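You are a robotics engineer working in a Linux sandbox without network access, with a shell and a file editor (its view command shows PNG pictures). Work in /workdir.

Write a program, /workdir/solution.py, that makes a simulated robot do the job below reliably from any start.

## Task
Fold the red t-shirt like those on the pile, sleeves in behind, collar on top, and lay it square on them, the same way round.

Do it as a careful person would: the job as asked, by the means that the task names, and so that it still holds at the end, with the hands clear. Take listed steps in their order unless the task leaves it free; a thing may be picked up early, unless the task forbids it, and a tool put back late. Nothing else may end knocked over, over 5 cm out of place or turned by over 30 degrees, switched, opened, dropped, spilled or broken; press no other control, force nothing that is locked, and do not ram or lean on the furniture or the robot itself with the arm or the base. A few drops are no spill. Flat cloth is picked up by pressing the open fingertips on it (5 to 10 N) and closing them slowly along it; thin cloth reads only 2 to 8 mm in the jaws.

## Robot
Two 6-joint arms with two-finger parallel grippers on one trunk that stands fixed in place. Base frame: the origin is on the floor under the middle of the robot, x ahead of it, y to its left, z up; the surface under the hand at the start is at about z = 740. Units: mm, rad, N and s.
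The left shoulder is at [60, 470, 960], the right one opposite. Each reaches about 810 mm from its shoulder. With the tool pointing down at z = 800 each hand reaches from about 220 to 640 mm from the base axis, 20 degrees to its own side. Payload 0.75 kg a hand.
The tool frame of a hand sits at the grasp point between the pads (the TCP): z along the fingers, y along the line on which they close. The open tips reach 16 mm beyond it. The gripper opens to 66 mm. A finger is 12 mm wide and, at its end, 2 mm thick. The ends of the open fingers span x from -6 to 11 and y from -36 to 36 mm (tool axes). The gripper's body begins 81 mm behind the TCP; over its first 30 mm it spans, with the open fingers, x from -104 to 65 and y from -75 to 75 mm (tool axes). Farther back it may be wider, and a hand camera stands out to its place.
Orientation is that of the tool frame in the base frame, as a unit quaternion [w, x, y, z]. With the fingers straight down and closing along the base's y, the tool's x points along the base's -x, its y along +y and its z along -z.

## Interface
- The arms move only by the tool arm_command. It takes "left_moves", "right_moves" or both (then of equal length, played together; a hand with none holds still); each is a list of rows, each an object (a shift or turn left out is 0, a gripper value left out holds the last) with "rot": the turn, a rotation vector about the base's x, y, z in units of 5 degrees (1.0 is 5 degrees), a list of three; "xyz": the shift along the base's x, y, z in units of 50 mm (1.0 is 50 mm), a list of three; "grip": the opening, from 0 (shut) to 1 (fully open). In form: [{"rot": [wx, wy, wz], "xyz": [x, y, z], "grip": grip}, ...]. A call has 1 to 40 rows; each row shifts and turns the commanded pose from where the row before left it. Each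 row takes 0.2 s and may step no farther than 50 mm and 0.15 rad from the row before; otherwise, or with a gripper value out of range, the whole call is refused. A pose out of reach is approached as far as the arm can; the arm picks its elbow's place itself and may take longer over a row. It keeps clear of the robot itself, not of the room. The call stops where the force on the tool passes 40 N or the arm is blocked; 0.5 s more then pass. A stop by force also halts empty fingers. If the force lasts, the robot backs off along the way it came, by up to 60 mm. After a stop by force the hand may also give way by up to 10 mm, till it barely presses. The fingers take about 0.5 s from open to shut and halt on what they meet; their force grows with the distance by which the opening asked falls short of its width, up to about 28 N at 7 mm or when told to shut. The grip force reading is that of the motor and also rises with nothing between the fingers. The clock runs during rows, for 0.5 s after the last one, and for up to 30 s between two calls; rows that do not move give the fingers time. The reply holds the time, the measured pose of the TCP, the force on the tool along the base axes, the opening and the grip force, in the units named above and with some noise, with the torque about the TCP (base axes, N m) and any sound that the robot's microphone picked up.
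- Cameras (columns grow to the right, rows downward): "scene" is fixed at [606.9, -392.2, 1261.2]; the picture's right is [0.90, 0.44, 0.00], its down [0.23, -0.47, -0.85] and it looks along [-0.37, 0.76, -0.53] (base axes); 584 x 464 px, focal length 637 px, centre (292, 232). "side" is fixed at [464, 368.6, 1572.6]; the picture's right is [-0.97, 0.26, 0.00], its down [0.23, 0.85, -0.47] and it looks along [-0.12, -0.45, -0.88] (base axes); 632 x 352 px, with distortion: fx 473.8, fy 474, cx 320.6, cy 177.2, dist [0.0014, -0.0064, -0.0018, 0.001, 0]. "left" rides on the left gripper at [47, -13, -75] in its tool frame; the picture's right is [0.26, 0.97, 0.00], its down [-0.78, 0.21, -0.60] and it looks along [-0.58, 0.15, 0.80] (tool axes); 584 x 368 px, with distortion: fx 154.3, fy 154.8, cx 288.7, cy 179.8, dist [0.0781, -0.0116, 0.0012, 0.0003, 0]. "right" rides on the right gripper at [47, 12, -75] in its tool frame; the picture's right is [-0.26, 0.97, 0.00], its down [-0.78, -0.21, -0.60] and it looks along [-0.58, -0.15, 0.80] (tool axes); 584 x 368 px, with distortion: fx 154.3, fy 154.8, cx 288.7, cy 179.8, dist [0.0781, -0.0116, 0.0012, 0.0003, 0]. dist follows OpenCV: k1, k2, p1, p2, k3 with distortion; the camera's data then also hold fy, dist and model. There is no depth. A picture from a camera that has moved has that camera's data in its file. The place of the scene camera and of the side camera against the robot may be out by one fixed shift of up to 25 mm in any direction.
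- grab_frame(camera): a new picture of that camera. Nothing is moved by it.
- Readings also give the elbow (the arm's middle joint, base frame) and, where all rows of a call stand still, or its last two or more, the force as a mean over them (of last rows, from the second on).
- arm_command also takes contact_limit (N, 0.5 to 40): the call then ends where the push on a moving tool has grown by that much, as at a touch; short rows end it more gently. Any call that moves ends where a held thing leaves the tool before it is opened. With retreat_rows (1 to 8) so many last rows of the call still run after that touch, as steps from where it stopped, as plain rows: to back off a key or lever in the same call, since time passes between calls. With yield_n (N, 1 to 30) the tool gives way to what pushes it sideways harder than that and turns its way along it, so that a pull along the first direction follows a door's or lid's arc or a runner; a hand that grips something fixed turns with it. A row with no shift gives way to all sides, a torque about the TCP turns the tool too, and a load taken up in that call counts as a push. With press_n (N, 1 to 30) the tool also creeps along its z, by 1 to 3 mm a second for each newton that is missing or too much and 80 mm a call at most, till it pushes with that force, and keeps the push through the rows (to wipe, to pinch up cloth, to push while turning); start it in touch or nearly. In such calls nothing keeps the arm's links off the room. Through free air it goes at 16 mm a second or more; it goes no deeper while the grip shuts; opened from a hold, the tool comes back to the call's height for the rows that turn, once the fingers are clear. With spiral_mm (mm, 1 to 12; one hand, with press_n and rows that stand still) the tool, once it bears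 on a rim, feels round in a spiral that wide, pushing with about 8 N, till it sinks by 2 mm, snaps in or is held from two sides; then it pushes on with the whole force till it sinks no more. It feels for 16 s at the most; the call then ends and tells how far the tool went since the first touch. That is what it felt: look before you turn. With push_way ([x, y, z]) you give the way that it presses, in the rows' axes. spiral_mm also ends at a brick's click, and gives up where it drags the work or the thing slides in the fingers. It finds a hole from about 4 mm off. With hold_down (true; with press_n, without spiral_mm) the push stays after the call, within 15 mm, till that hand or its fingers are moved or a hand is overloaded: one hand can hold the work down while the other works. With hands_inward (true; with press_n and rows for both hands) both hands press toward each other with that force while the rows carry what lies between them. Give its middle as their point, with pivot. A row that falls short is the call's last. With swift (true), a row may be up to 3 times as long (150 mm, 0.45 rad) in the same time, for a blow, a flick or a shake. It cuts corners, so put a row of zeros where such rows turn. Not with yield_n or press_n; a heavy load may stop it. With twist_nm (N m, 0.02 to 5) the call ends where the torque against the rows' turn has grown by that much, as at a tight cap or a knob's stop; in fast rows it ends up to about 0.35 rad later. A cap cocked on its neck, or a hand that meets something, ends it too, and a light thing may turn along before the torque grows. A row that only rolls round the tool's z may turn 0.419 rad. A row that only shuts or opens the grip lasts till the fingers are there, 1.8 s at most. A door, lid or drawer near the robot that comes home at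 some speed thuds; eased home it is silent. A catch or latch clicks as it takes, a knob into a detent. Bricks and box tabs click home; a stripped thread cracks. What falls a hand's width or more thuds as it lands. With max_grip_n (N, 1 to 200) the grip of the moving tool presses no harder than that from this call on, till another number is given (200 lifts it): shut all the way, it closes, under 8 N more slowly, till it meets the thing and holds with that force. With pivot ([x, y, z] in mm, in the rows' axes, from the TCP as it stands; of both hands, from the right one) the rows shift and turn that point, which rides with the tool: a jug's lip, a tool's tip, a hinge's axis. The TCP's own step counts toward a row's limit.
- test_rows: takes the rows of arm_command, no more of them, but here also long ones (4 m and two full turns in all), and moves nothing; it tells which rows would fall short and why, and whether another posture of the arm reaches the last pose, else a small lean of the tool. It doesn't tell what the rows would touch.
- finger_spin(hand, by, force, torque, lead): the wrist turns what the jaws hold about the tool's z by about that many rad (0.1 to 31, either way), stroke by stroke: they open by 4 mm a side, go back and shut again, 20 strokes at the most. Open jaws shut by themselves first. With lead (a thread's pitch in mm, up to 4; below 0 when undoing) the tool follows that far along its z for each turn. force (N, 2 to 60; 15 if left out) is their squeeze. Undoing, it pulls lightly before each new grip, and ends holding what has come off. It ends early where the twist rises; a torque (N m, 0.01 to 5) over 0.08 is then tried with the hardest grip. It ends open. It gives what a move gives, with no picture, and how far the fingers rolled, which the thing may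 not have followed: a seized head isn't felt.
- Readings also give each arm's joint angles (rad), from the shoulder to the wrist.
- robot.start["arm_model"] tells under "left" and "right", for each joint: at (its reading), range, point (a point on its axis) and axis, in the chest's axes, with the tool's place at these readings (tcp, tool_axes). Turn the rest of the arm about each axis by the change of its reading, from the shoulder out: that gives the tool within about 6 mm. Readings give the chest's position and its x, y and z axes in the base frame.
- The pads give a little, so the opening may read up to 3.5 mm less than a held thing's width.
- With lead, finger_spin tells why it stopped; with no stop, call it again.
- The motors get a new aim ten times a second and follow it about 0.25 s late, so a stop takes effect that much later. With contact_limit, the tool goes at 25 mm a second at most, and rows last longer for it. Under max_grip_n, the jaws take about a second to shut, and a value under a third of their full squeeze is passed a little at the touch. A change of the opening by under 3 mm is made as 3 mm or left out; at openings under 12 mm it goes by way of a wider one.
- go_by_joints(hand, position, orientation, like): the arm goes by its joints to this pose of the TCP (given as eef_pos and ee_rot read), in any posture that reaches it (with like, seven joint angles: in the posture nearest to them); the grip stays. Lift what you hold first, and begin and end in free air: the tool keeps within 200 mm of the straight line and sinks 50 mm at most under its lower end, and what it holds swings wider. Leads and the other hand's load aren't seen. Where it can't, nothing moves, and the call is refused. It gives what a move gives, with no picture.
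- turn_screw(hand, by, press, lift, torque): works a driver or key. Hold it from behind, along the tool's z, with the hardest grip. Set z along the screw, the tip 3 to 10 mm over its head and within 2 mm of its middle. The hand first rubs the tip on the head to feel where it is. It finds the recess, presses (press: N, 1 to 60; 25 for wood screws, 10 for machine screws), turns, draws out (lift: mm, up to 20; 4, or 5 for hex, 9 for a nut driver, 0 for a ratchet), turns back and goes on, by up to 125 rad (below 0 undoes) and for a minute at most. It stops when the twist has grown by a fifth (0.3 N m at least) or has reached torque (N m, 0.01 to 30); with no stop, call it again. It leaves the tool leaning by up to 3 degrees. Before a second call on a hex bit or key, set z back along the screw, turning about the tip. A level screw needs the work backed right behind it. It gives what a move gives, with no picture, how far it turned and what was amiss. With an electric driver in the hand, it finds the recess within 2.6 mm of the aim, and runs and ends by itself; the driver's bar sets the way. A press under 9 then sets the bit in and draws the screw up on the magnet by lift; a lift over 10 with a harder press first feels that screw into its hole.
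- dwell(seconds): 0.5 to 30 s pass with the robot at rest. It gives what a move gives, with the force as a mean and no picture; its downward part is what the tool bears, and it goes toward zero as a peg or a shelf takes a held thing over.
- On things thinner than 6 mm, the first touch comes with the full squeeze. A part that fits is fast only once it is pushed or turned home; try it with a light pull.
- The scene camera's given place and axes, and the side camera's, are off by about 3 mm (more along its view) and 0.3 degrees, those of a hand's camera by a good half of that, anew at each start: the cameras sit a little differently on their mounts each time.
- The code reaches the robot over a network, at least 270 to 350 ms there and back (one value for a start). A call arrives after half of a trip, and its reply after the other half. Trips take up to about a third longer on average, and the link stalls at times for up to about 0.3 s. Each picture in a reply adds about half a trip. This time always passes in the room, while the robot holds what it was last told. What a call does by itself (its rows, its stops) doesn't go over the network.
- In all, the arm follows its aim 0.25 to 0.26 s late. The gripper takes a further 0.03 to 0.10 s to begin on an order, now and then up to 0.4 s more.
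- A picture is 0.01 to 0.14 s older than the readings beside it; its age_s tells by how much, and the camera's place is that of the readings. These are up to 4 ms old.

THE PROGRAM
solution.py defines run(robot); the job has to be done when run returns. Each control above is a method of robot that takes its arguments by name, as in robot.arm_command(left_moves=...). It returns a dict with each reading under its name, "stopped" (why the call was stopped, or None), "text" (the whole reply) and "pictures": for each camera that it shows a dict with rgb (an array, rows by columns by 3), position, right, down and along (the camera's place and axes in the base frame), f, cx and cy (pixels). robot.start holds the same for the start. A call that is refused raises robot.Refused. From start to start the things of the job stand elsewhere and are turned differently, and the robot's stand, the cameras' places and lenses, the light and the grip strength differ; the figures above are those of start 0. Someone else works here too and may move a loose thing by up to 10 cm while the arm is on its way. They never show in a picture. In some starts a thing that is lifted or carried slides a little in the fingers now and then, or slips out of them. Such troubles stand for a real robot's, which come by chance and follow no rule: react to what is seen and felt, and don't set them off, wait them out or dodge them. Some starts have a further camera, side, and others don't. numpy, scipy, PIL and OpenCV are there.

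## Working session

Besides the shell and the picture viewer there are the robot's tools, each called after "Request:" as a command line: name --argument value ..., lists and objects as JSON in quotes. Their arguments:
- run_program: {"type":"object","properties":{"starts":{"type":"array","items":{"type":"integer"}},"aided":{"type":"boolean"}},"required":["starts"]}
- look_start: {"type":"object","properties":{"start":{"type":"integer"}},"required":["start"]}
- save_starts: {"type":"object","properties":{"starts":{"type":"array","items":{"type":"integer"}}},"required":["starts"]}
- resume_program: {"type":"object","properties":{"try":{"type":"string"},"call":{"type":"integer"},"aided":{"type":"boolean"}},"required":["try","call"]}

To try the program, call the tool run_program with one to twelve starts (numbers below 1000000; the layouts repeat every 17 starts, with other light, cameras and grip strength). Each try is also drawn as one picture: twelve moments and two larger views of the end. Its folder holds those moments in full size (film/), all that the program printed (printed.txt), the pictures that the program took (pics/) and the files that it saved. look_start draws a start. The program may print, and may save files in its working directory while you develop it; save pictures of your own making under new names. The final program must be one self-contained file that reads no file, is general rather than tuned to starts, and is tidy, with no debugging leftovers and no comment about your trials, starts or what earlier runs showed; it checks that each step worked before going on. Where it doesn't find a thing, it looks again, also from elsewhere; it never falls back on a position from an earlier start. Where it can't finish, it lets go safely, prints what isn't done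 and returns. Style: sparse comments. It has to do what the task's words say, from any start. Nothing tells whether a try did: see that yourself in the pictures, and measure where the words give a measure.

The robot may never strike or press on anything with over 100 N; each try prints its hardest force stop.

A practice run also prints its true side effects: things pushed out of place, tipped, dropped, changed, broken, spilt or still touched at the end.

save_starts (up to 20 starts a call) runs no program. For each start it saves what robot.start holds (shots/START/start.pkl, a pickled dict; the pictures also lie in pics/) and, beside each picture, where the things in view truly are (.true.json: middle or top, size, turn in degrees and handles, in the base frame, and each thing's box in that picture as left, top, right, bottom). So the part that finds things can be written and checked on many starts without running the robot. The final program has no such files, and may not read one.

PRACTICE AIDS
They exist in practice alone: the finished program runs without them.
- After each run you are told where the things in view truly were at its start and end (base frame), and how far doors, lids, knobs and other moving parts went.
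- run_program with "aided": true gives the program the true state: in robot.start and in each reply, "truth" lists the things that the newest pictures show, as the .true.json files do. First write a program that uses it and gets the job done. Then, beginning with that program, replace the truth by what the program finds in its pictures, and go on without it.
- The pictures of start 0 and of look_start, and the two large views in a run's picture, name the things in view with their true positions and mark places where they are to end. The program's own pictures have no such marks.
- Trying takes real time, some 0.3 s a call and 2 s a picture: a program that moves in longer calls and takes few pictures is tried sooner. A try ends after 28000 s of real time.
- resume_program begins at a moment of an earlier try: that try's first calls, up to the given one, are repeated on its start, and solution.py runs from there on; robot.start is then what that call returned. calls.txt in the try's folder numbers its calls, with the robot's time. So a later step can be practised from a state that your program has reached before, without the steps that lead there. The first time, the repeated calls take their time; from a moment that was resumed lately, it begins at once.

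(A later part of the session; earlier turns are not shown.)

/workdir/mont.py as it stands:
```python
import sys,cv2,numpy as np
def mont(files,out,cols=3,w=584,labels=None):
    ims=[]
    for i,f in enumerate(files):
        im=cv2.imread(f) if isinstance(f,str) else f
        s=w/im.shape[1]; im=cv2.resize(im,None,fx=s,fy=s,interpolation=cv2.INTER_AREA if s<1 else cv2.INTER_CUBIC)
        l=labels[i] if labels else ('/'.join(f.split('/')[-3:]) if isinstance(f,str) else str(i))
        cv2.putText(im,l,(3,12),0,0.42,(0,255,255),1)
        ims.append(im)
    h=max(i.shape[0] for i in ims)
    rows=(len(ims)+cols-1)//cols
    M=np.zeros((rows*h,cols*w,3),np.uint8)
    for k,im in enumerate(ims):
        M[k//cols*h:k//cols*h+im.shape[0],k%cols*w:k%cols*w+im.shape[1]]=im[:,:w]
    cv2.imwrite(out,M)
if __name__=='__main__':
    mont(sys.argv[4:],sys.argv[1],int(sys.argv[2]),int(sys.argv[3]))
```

View /workdir/v/a.png

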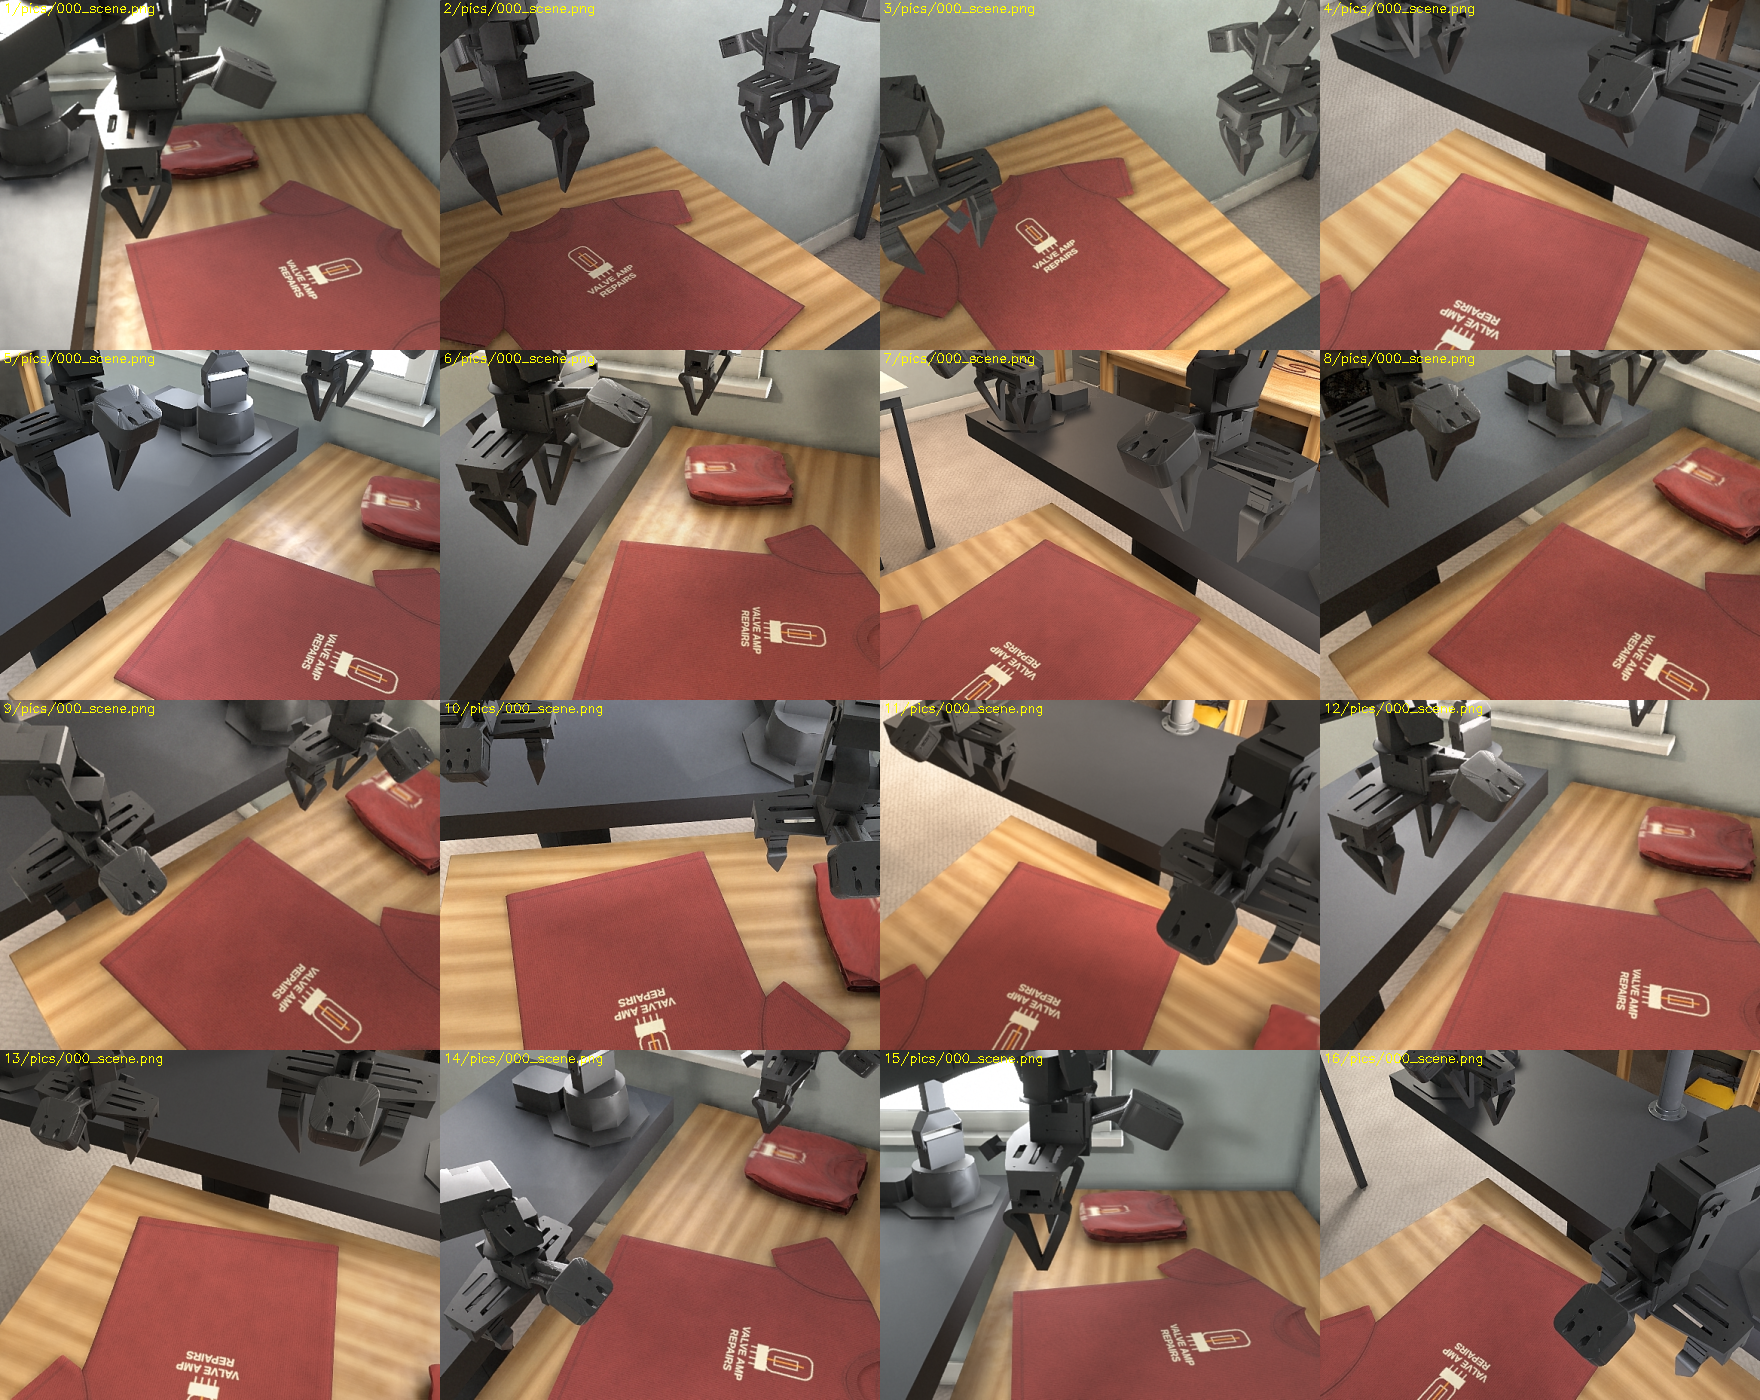

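View /workdir/v/b.png

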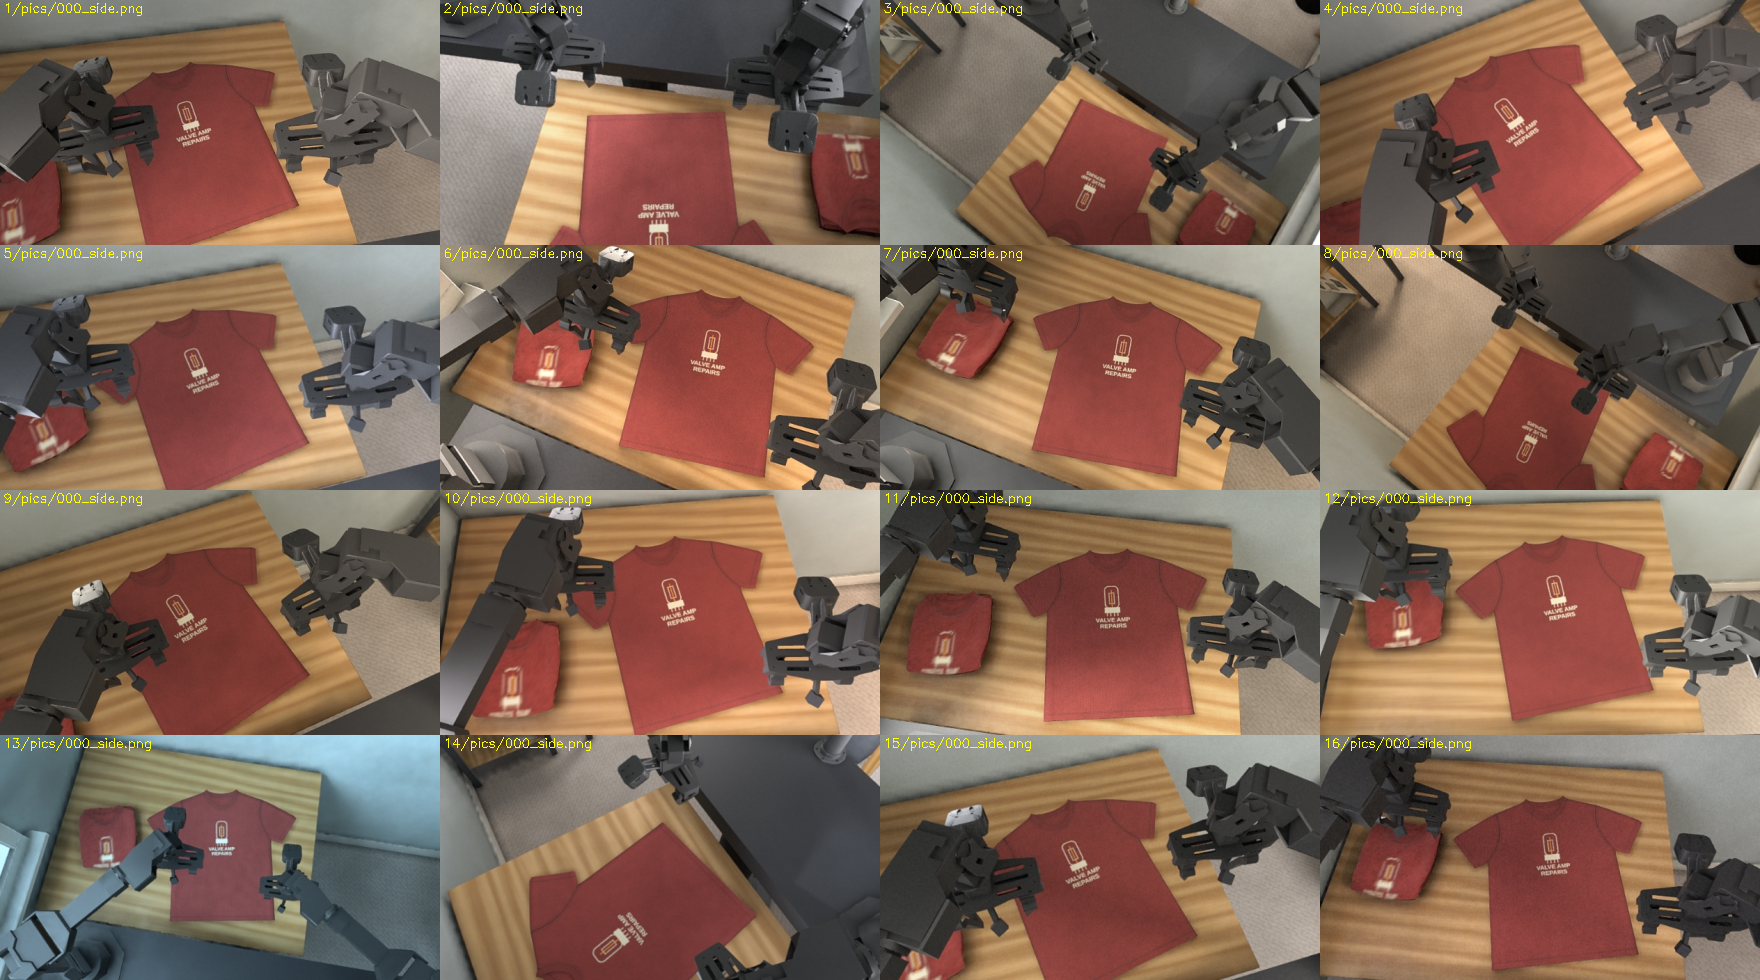

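View /workdir/v/c.png

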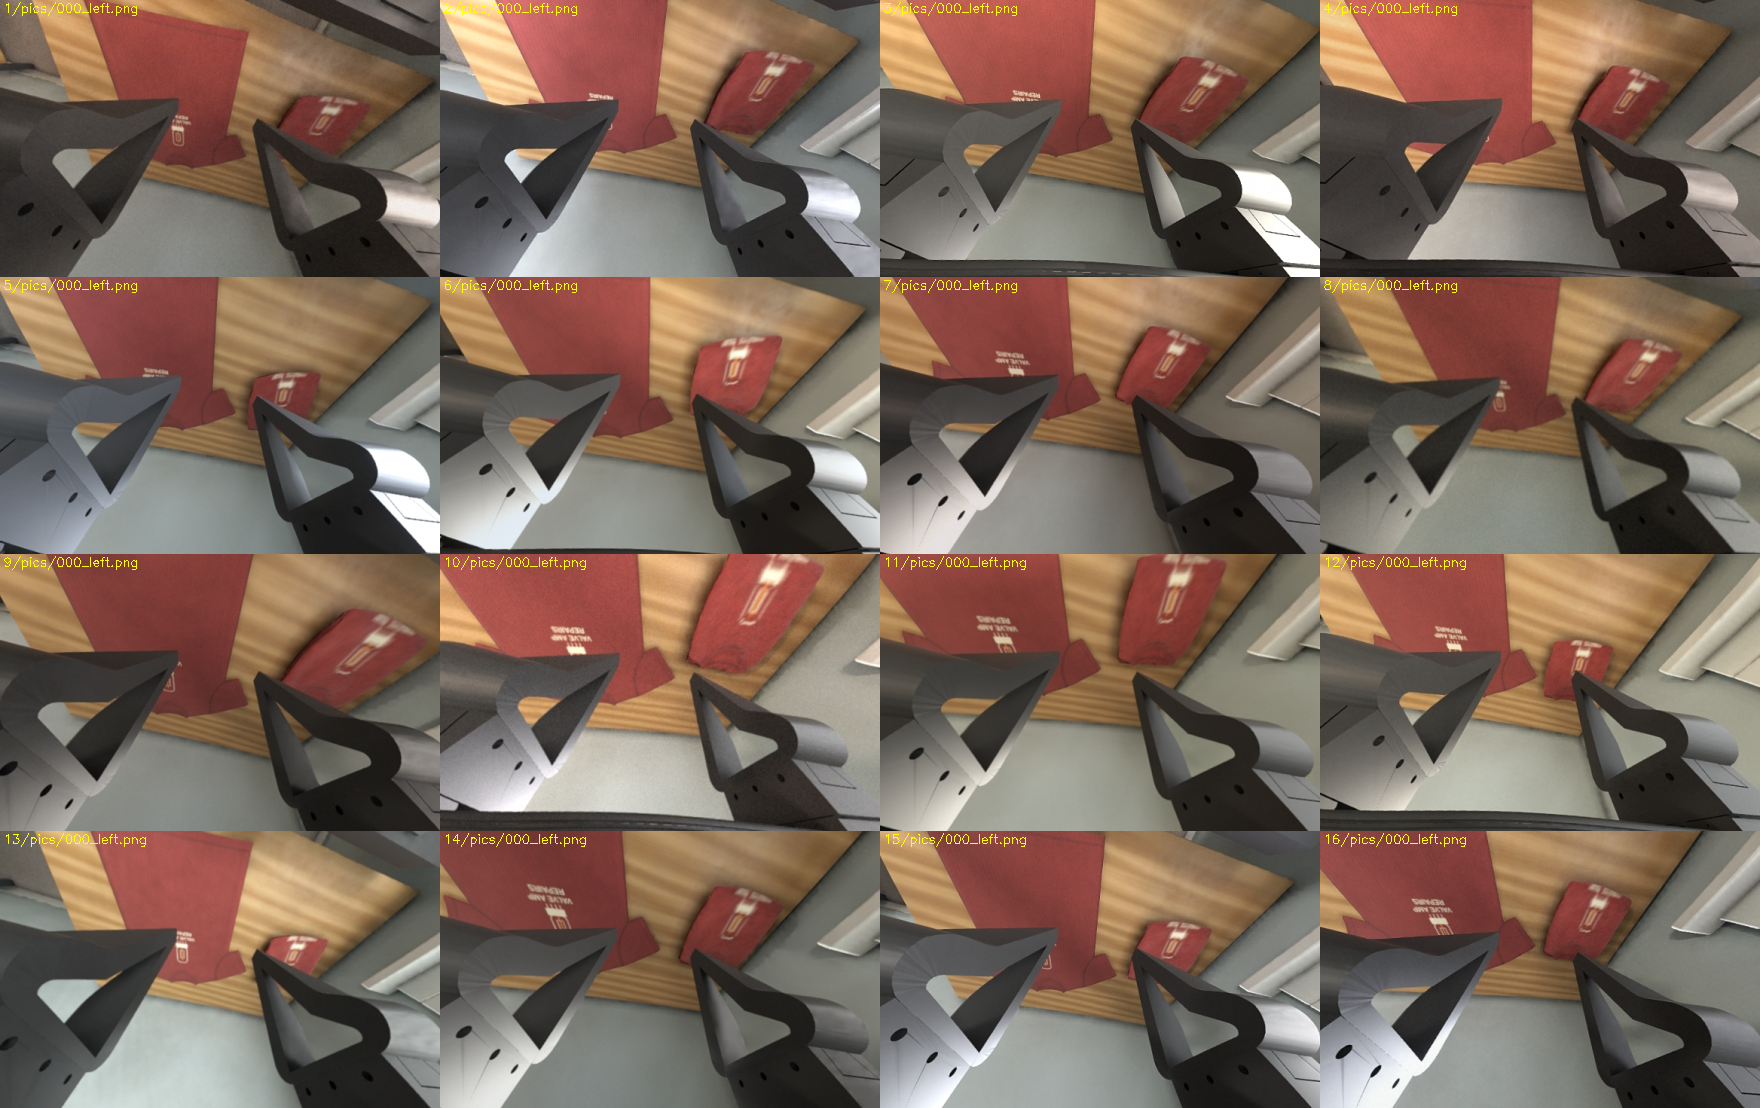

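```bash
cd /workdir; cat > vis.py <<'E'
import cv2,numpy as np,json,pickle
def proj(p,P):
    P=np.asarray(P,float); d=P-np.asarray(p['position'])
    x=d@np.asarray(p['right']);y=d@np.asarray(p['down']);z=d@np.asarray(p['along'])
    ok=z>1; z=np.where(ok,z,1); x=x/z;y=y/z
    if 'dist' in p:
        k1,k2,p1,p2,k3=p['dist']; r2=x*x+y*y; ok&=r2<5.5
        s=1+k1*r2+k2*r2**2+k3*r2**3
        x,y=x*s+2*p1*x*y+p2*(r2+2*x*x),y*s+p1*(r2+2*y*y)+2*p2*x*y
    u=p['f']*x+p['cx'];v=p.get('fy',p['f'])*y+p['cy']
    return np.where(ok,u,-1e4),np.where(ok,v,-1e4)
def top(p,z=742,x0=100,x1=900,y0=-300,y1=850,s=1.0,grid=True):
    xs=np.arange(x1,x0,-s);ys=np.arange(y1,y0,-s)
    X,Y=np.meshgrid(xs,ys,indexing='ij')
    u,v=proj(p,np.stack([X,Y,np.full_like(X,z)],-1))
    im=cv2.remap(np.ascontiguousarray(p['rgb'][...,::-1]),u.astype('f4'),v.astype('f4'),cv2.INTER_CUBIC)
    if grid:
        g=im.copy()
        for x in range(int(np.ceil(x0/100))*100,int(x1),100):
            r=int((x1-x)/s);cv2.line(g,(0,r),(im.shape[1],r),(255,255,0),1);cv2.putText(im,str(x),(2,r-2),0,.4,(255,255,0));cv2.putText(g,str(x),(2,r-2),0,.4,(255,255,0))
        for y in range(int(np.ceil(y0/100))*100,int(y1),100):
            c=int((y1-y)/s);cv2.line(g,(c,0),(c,im.shape[0]),(255,255,0),1);cv2.putText(im,str(y),(c+2,im.shape[0]-4),0,.4,(255,255,0));cv2.putText(g,str(y),(c+2,im.shape[0]-4),0,.4,(255,255,0))
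        im=cv2.addWeighted(im,.7,g,.3,0)
    return im
def load(f):
    p=json.load(open(f[:-4]+'.json'));p['rgb']=cv2.imread(f)[...,::-1].copy();return p
E
python3 -c "
from vis import *
from mont import mont
cv2.imwrite('v/a.png',top(load('shots/11/pics/000_side.png'),s=0.8))
cv2.imwrite('v/b.png',top(load('shots/13/pics/000_side.png'),s=1))
ims=[cv2.imread(f'shots/{i}/pics/000_scene.png')[a:a+140,b:b+200] for i,a,b in [(6,110,300),(12,120,384),(14,90,384),(15,160,240)]]
mont(ims,'v/c.png',2,800)
"
```

```text
(no output)
```

View /workdir/v/a.png

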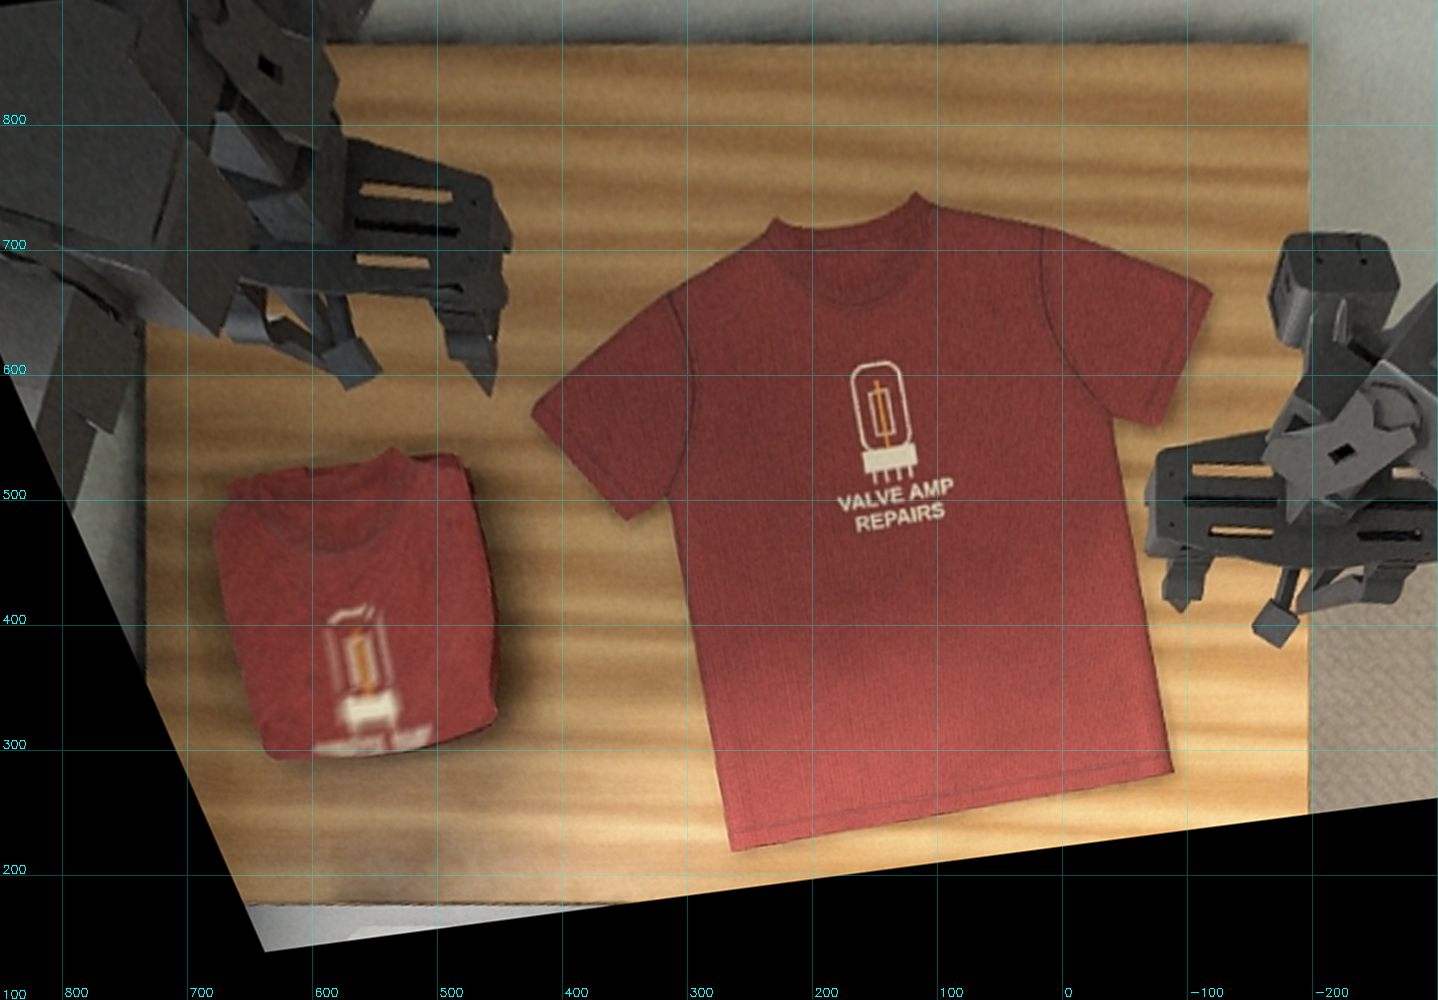

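View /workdir/v/c.png

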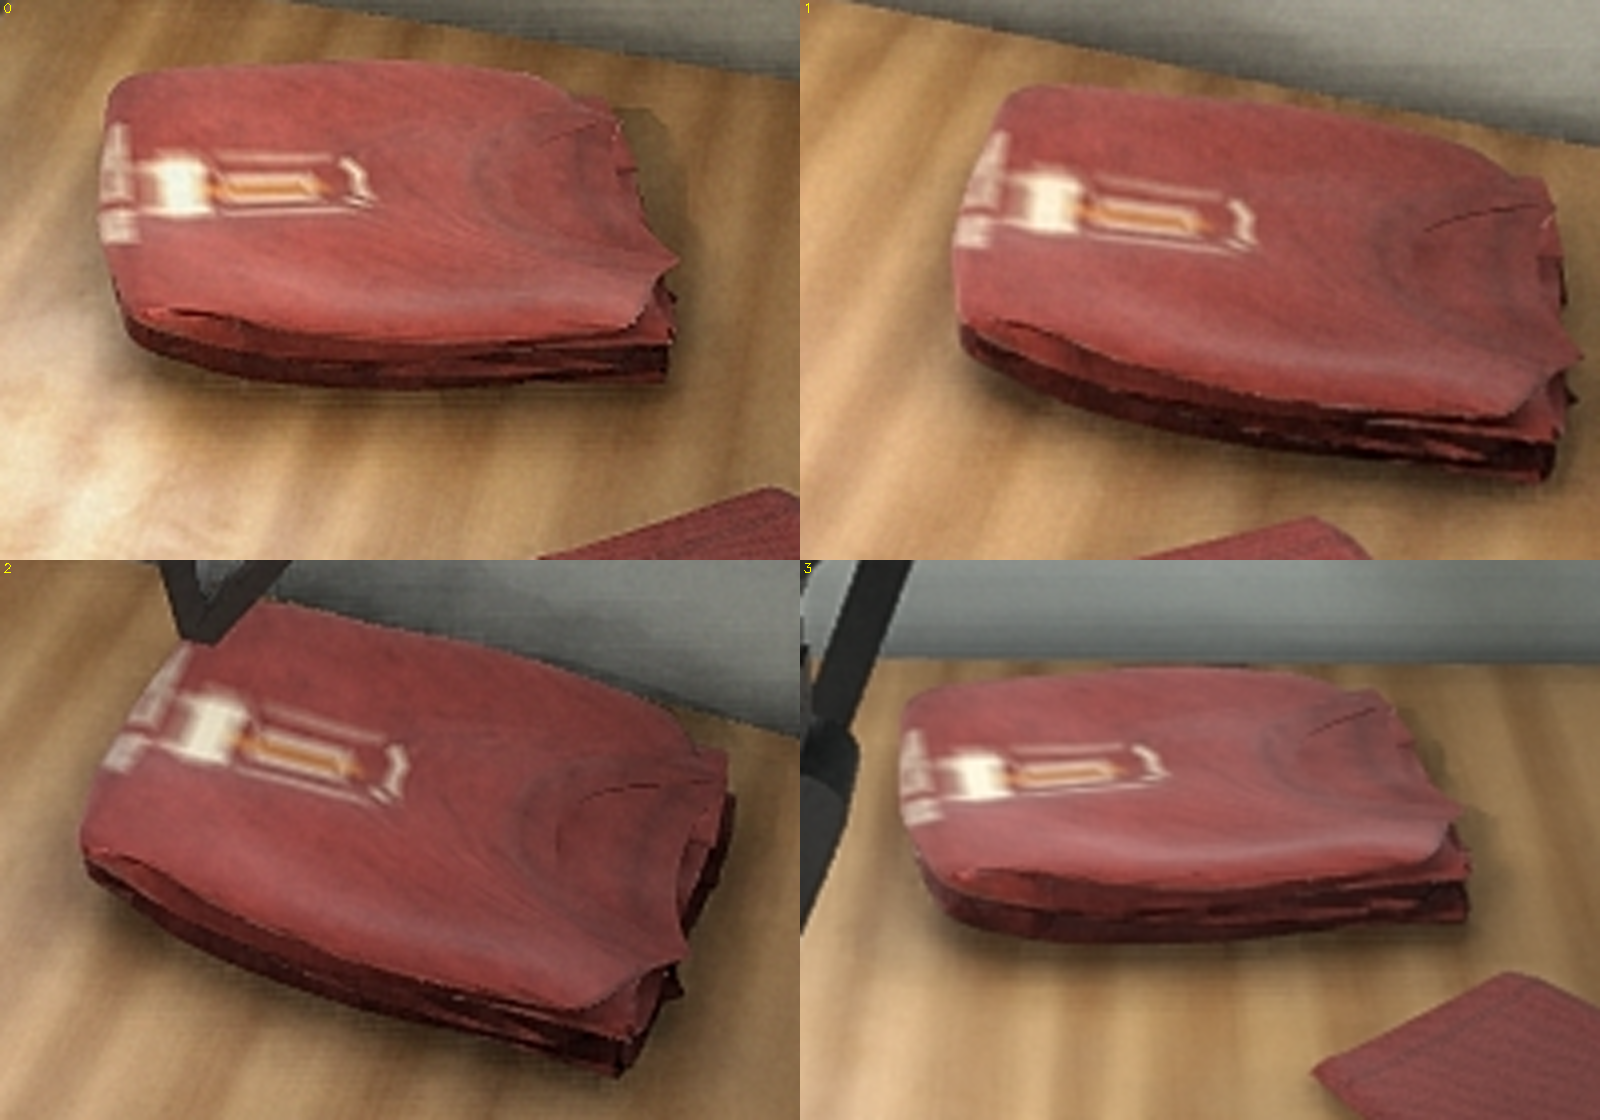

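Request:
look_start --start 13

```text
clock: 0.0
left_eef_pos: [354.3, 223.3, 1077.6]
left_ee_rot: [-0.004, 0.001, 1.0, 0.003]
left_ft_force: [0.8, 0.0, -0.4]
left_torque: [-0.04, 0.0, 0.03]
left_gripper_width: 65.9
left_finger_force: 0.0
left_joint angles: [0.698, 0.093, 0.0, 1.396, 0.0, 1.663, 0.696]
left_elbow: [126.8, 414.1, 1253.0]
right_eef_pos: [344.4, -79.6, 970.4]
right_ee_rot: [-0.004, -0.001, 1.0, -0.005]
right_ft_force: [0.5, 0.4, 0.6]
right_torque: [0.01, -0.01, -0.03]
right_gripper_width: 65.9
right_finger_force: 0.0
right_joint angles: [0.941, 0.464, 0.0, 1.213, 0.0, 1.48, 0.939]
right_elbow: [169.8, -319.0, 1201.9]
chest position: [-0.1, -0.1, 960.1]
chest axes: [[1.0, 0.0, 0.0], [0.0, 1.0, 0.0], [0.0, 0.0, 1.0]]
pictures: runs/002_start13/pics/000_scene.png, runs/002_start13/pics/000_right.png, runs/002_start13/pics/000_left.png, runs/002_start13/pics/000_side.png
```

```bash
cd /workdir; cat > solution.py <<'E'
import numpy as np, time
from scipy.spatial.transform import Rotation as Rot
def R_of(q): return Rot.from_quat([q[1],q[2],q[3],q[0]])
def show(r,h='left'):
    print(r['clock'],r['stopped'],r[h+'_eef_pos'],r[h+'_ee_rot'],r[h+'_ft_force'],r[h+'_gripper_width'],r[h+'_finger_force'],list(r.get('pictures',{})),round(time.time()-T0,1))
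T0=time.time()
def run(robot):
    print([m for m in dir(robot) if not m.startswith('_')])
    s=robot.start
    print(s.get('truth'))
    p=np.array(s['left_eef_pos'])
    def mv(d,n,grip=None,**kw):
        row={'xyz':list(np.array(d)/50/n)}
        if grip is not None: row['grip']=grip
        r=robot.arm_command(left_moves=[row]*n,**kw); show(r); return r
    r=mv(np.array([480,260,800])-p,10)
    print(r['text']); print(r.keys())
    r=mv([0,0,0],2)
    r=mv([0,0,0],2)
    r=mv([0,0,-60],12,contact_limit=6)
    print(r['text'])
    r=mv([0,0,0],5,press_n=7)
    print(r['text'])
    r=robot.arm_command(left_moves=[{'grip':g} for g in np.linspace(.9,0,10)]+[{}]*2,press_n=7); show(r)
    print(r['text'])
    robot.grab_frame(camera='left');robot.grab_frame(camera='scene')
    r=mv([0,0,100],8)
    robot.grab_frame(camera='scene')
    r=mv([0,0,100],8)
    r=robot.grab_frame(camera='scene');robot.grab_frame(camera='side')
    print(r['text'],r.get('truth'),r.keys())
    r=mv([0,0,150],8)
    r=robot.grab_frame(camera='scene');robot.grab_frame(camera='side')
    print(robot.test_rows(left_moves=[{'xyz':[1,0,0]}]*8))
E
```

```text
(no output)
```

Request:
run_program --starts '[6]' --aided true

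```text
start 6: the program ran to its end; ended at 31 s after 17 calls; force stops 0; side effects: shop tee is still touched; picture: runs/003_start6/film.png
truly, at the start (base frame, mm): red t-shirt middle [514.0, 132.0, 742.0], its own corners (two of the hem, then the upper outer ends) [[226.0, 266.0, 742.0], [290.0, -93.0, 743.0], [687.0, -117.0, 743.0], [591.0, 424.0, 743.0]], the middle of its top edge [735.0, 170.0, 742.0], 100% lying open; folded red t-shirt middle [401.0, 537.0, 771.0], turned -71.0 degrees; folded red t-shirt middle [410.0, 549.0, 750.0], turned -74.0 degrees
truly, at the end (base frame, mm): red t-shirt middle [486.0, 252.0, 900.0], its own corners (two of the hem, then the upper outer ends) [[477.0, 315.0, 880.0], [368.0, 217.0, 742.0], [596.0, 135.0, 744.0], [496.0, 292.0, 934.0]], the middle of its top edge [551.0, 352.0, 850.0], 21% lying open; folded red t-shirt middle [401.0, 537.0, 771.0], turned -71.0 degrees
r_force: 3.6
left_joint angles: [0.461, 0.707, 0.0, 1.562, 0.0, 0.848, 0.461]
left_elbow: [275.0, 363.0, 1150.0]
right_eef_pos: [284.0, -58.6, 1073.9]
right_ee_rot: [-0.003, -0.001, 1.0, -0.006]
right_ft_force: [1.5, 1.7, 0.4]
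right_mean force: [1.14, 2.12, 1.36]
right_torque: [-0.04, 0.02, 0.0]
right_gripper_width: 66.1
right_finger_force: 0.1
right_joint angles: [1.072, 0.428, 0.0, 0.925, 0.002, 1.803, 1.07]
right_elbow: [145.1, -313.0, 1208.0]
left joints allow a turn about the tool's z of: [3.491, -2.618]
chest position: [-0.1, -0.2, 959.9]
chest axes: [[1.0, 0.0, 0.0002], [0.0, 1.0, 0.0001], [-0.0002, -0.0001, 1.0]]
23.8 None [476.6, 262.6, 828.9] [-0.014, 0.0, 1.0, 0.006] [-1.4, -0.5, -4.1] 3.1 33.2 [] 176.5
26.6 None [480.1, 260.4, 928.0] [-0.015, 0.0, 1.0, 0.006] [-0.9, -0.4, -3.5] 3.1 33.1 [] 191.7
taken [{'name': 'red t-shirt', 'centre': [495.0, 178.0, 784.0], 'corners': [[291.0, 16.0, 751.0], [659.0, -43.0, 744.0], [646.0, 318.0, 742.0], [379.0, 345.0, 742.0]], 'top_z': 925.0, 'own_corners': [[379.0, 345.0, 742.0], [291.0, 16.0, 751.0], [666.0, -33.0, 744.0], [467.0, 298.0, 761.0]], 'lies_open': 0.66, 'neck': [662.0, 258.0, 742.0]}, {'name': 'folded red t-shirt', 'centre': [401.0, 537.0, 771.0], 'size': [215.0, 244.0, 21.0], 'yaw': -71.0, 'tilt': 0, 'foot_top_z': [761.0, 781.0]}, {'name': 'folded red t-shirt', 'centre': [410.0, 549.0, 750.0], 'size': [215.0, 244.0, 21.0], 'yaw': -74.0, 'tilt': 0, 'foot_top_z': [738.0, 762.0]}] dict_keys(['stopped', 'text', 'taken', 'truth', 'pictures'])
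30.0 None [485.0, 257.2, 1098.6] [0.004, 0.001, 1.0, -0.003] [-9.1, 4.4, -7.2] 3.1 33.0 [] 212.3
{'stopped': None, 'text': 'left hand would fall short: row 1, 2, 3, 4, 5, 6, 7, 8 (row 1: the arm is stretched; short by 20.0 mm and 0.0 rad; no clear posture reaches the last pose from here)', 'left hand would fall short': 'row 1, 2, 3, 4, 5, 6, 7, 8 (row 1: the arm is stretched; short by 20.0 mm and 0.0 rad; no clear posture reaches the last pose from here)', 'truth': [{'name': 'red t-shirt', 'centre': [486.0, 252.0, 900.0], 'corners': [[359.0, 283.0, 790.0], [423.0, 173.0, 794.0], [589.0, 125.0, 744.0], [550.0, 354.0, 850.0]], 'top_z': 1096.0, 'own_corners': [[477.0, 315.0, 880.0], [368.0, 217.0, 742.0], [596.0, 135.0, 744.0], [496.0, 293.0, 934.0]], 'lies_open': 0.21, 'neck': [550.0, 354.0, 850.0]}, {'name': 'folded red t-shirt', 'centre': [401.0, 537.0, 771.0], 'size': [215.0, 244.0, 21.0], 'yaw': -71.0, 'tilt': 0, 'foot_top_z': [761.0, 781.0]}], 'pictures': {}}
```

```bash
cd /workdir; ls runs/003_start6/* ; grep -E '^[0-9\[]' runs/003_start6/printed.txt | cut -c1-300; cat runs/003_start6/calls.txt | cut -c1-200; sed -n 3,30p runs/003_start6/printed.txt
```

```text
runs/003_start6/calls.txt
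runs/003_start6/film.png
runs/003_start6/printed.txt
runs/003_start6/solution.py

runs/003_start6/film:
00_0s.png
01_5s.png
02_5s.png
03_20s.png
04_21s.png
05_21s.png
06_24s.png
07_24s.png
08_27s.png
09_30s.png
10_30s.png
11_31s.png

runs/003_start6/pics:
000_left.json
000_left.png
000_right.json
000_right.png
000_scene.json
000_scene.png
000_side.json
000_side.png
009_left.json
009_left.png
010_scene.json
010_scene.png
012_scene.json
012_scene.png
014_scene.json
014_scene.png
015_side.json
015_side.png
017_scene.json
017_scene.png
018_side.json
018_side.png
['Refused', 'start']
[{'name': 'red t-shirt', 'centre': [514.0, 132.0, 742.0], 'corners': [[226.0, 266.0, 742.0], [290.0, -93.0, 743.0], [687.0, -117.0, 743.0], [591.0, 424.0, 743.0]], 'top_z': 747.0, 'own_corners': [[226.0, 266.0, 742.0], [290.0, -93.0, 743.0], [687.0, -117.0, 743.0], [591.0, 424.0, 743.0]], 'lies_open
2.7 None [476.8, 264.3, 801.3] [-0.006, 0.0, 1.0, 0.004] [-5.9, 3.9, 2.0] 66.1 0.0 [] 1.9
3.9 None [477.9, 263.3, 800.6] [-0.005, 0.0, 1.0, 0.003] [-5.3, 3.1, 1.1] 66.1 0.0 [] 2.7
5.1 None [478.2, 263.0, 800.7] [-0.004, 0.0, 1.0, 0.003] [-4.8, 2.3, 2.0] 66.1 0.0 [] 3.5
8.3 stopped in row 12 (left hand): the force on the tool changed by as much as was asked; the commanded pose now lies on the row's line, as far along as the tool got [481.5, 260.5, 758.2] [0.005, -0.001, 1.0, -0.002] [0.1, 0.0, 5.8] 66.1 0.0 [] 17.2
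10.1 None [483.2, 260.1, 758.3] [0.009, -0.001, 1.0, -0.003] [-3.4, 1.6, 9.5] 66.1 0.1 [] 37.1
20.5 None [485.5, 258.4, 757.5] [0.012, 0.0, 1.0, -0.006] [-3.6, 2.0, 9.3] 4.9 3.6 [] 146.8
23.8 None [476.6, 262.6, 828.9] [-0.014, 0.0, 1.0, 0.006] [-1.4, -0.5, -4.1] 3.1 33.2 [] 176.5
26.6 None [480.1, 260.4, 928.0] [-0.015, 0.0, 1.0, 0.006] [-0.9, -0.4, -3.5] 3.1 33.1 [] 191.7
30.0 None [485.0, 257.2, 1098.6] [0.004, 0.001, 1.0, -0.003] [-9.1, 4.4, -7.2] 3.1 33.0 [] 212.3
1 2.7 s arm_command
2 3.9 s arm_command
3 5.1 s arm_command
4 8.3 s arm_command
5 10.1 s arm_command
6 20.5 s arm_command
7 20.8 s grab_frame
8 21.2 s grab_frame
9 23.8 s arm_command
10 24.1 s grab_frame
11 26.6 s arm_command
12 27.0 s grab_frame
13 27.4 s grab_frame
14 30.0 s arm_command
15 30.3 s grab_frame
16 30.7 s grab_frame
17 31.2 s test_rows
2.7 None [476.8, 264.3, 801.3] [-0.006, 0.0, 1.0, 0.004] [-5.9, 3.9, 2.0] 66.1 0.0 [] 1.9
clock: 2.7
left_eef_pos: [476.8, 264.3, 801.3]
left_ee_rot: [-0.006, 0.0, 1.0, 0.004]
left_ft_force: [-5.9, 3.9, 2.0]
left_torque: [0.1, 0.11, -0.02]
left_gripper_width: 66.1
left_finger_force: 0.0
left_joint angles: [0.459, 0.611, 0.0, 1.564, 0.0, 0.979, 0.459]
left_elbow: [258.1, 372.2, 1172.1]
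right_eef_pos: [284.2, -58.2, 1074.9]
right_ee_rot: [-0.003, -0.001, 1.0, -0.005]
right_ft_force: [1.5, 2.0, 2.2]
right_torque: [-0.12, 0.01, -0.02]
right_gripper_width: 66.1
right_finger_force: 0.0
right_joint angles: [1.072, 0.428, 0.0, 0.92, 0.0, 1.806, 1.07]
right_elbow: [145.1, -313.0, 1208.0]
left joints allow a turn about the tool's z of: [3.491, -2.618]
chest position: [0.1, -0.1, 959.9]
chest axes: [[1.0, 0.0, 0.0], [0.0, 1.0, 0.0], [0.0, 0.0, 1.0]]
dict_keys(['stopped', 'text', 'clock', 'left_eef_pos', 'left_ee_rot', 'left_ft_force', 'left_torque', 'left_gripper_width', 'left_finger_force', 'left_joint angles', 'left_elbow', 'right_eef_pos', 'right_ee_rot', 'right_ft_force', 'right_torque', 'right_gripper_width', 'right_finger_force', 'right_joint angles', 'right_elbow', "left joints allow a turn about the tool's z of", 'chest position', 'chest axes', 'truth', 'pictures'])
3.9 None [477.9, 263.3, 800.6] [-0.005, 0.0, 1.0, 0.003] [-5.3, 3.1, 1.1] 66.1 0.0 [] 2.7
5.1 None [478.2, 263.0, 800.7] [-0.004, 0.0, 1.0, 0.003] [-4.8, 2.3, 2.0] 66.1 0.0 [] 3.5
8.3 stopped in row 12 (left hand): the force on the tool changed by as much as was asked; the commanded pose now lies on the row's line, as far along as the tool got [481.5, 260.5, 758.2] [0.005, -0.001, 1.0, -0.002] [0.1, 0.0, 5.8] 66.1 0.0 [] 17.2
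clock: 8.3
left_eef_pos: [481.5, 260.5, 758.2]
left_ee_rot: [0.005, -0.001, 1.0, -0.002]
```

View /workdir/runs/003_start6/film.png

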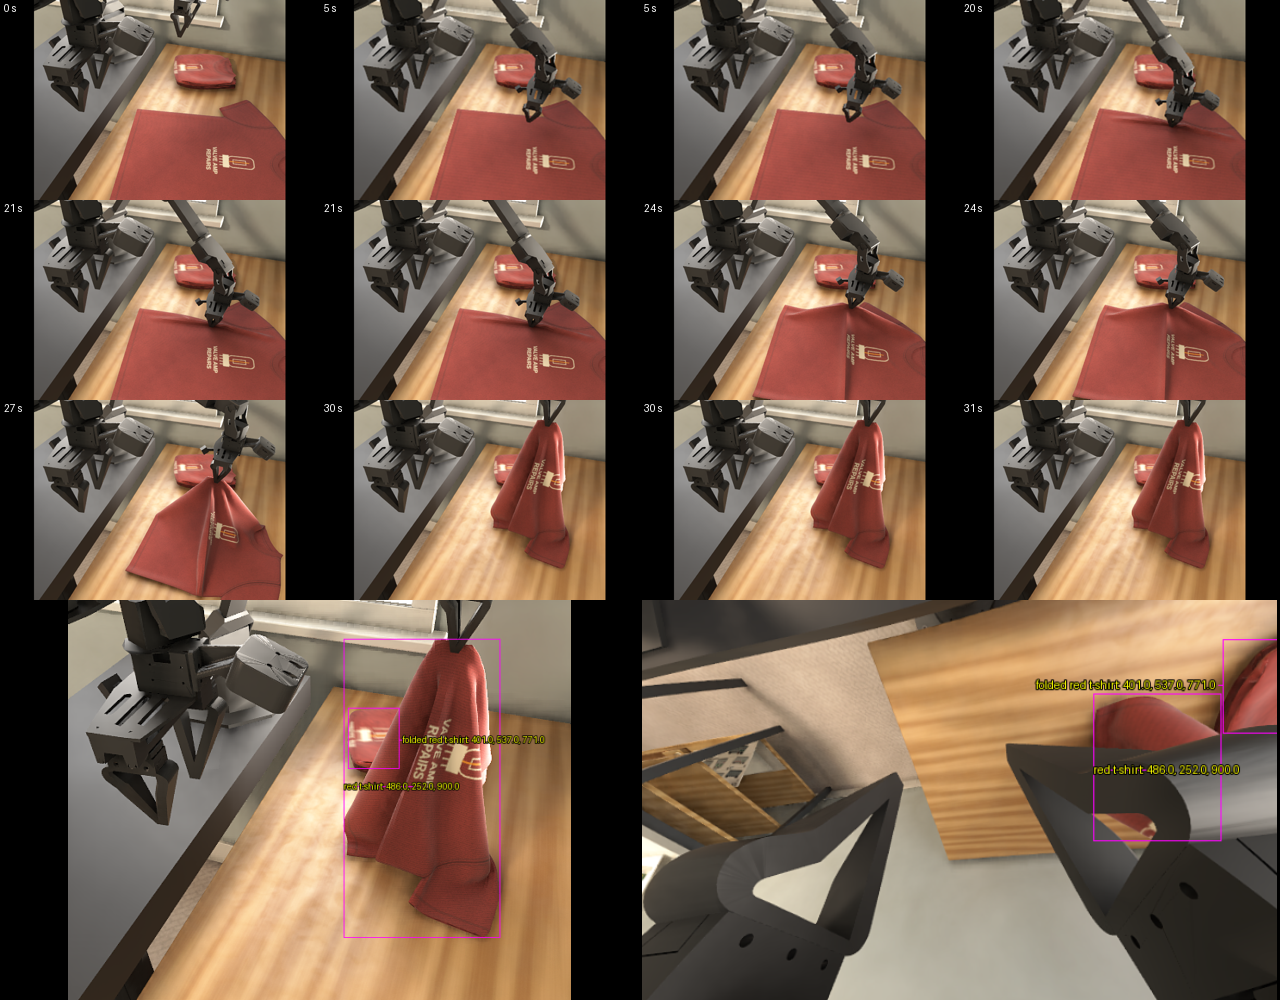

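```bash
cd /workdir; which gcc g++ cc clang tcc rustc go as ld; python3 -V; pip list 2>/dev/null; lscpu | grep -E 'Model name|Flags' | cut -c1-900; cd runs/003_start6/pics; python3 /workdir/mont.py /workdir/v/a.png 3 620 009_left.png 010_scene.png 012_scene.png 014_scene.png 015_side.png 018_side.png
```

```text
Python 3.13.15which: no gcc in (/usr/local/sbin:/usr/local/bin:/usr/sbin:/usr/bin:/sbin:/bin)
which: no g++ in (/usr/local/sbin:/usr/local/bin:/usr/sbin:/usr/bin:/sbin:/bin)
which: no cc in (/usr/local/sbin:/usr/local/bin:/usr/sbin:/usr/bin:/sbin:/bin)
which: no clang in (/usr/local/sbin:/usr/local/bin:/usr/sbin:/usr/bin:/sbin:/bin)
which: no tcc in (/usr/local/sbin:/usr/local/bin:/usr/sbin:/usr/bin:/sbin:/bin)
which: no rustc in (/usr/local/sbin:/usr/local/bin:/usr/sbin:/usr/bin:/sbin:/bin)
which: no go in (/usr/local/sbin:/usr/local/bin:/usr/sbin:/usr/bin:/sbin:/bin)
which: no as in (/usr/local/sbin:/usr/local/bin:/usr/sbin:/usr/bin:/sbin:/bin)
which: no ld in (/usr/local/sbin:/usr/local/bin:/usr/sbin:/usr/bin:/sbin:/bin)
bash: lscpu: command not found
```

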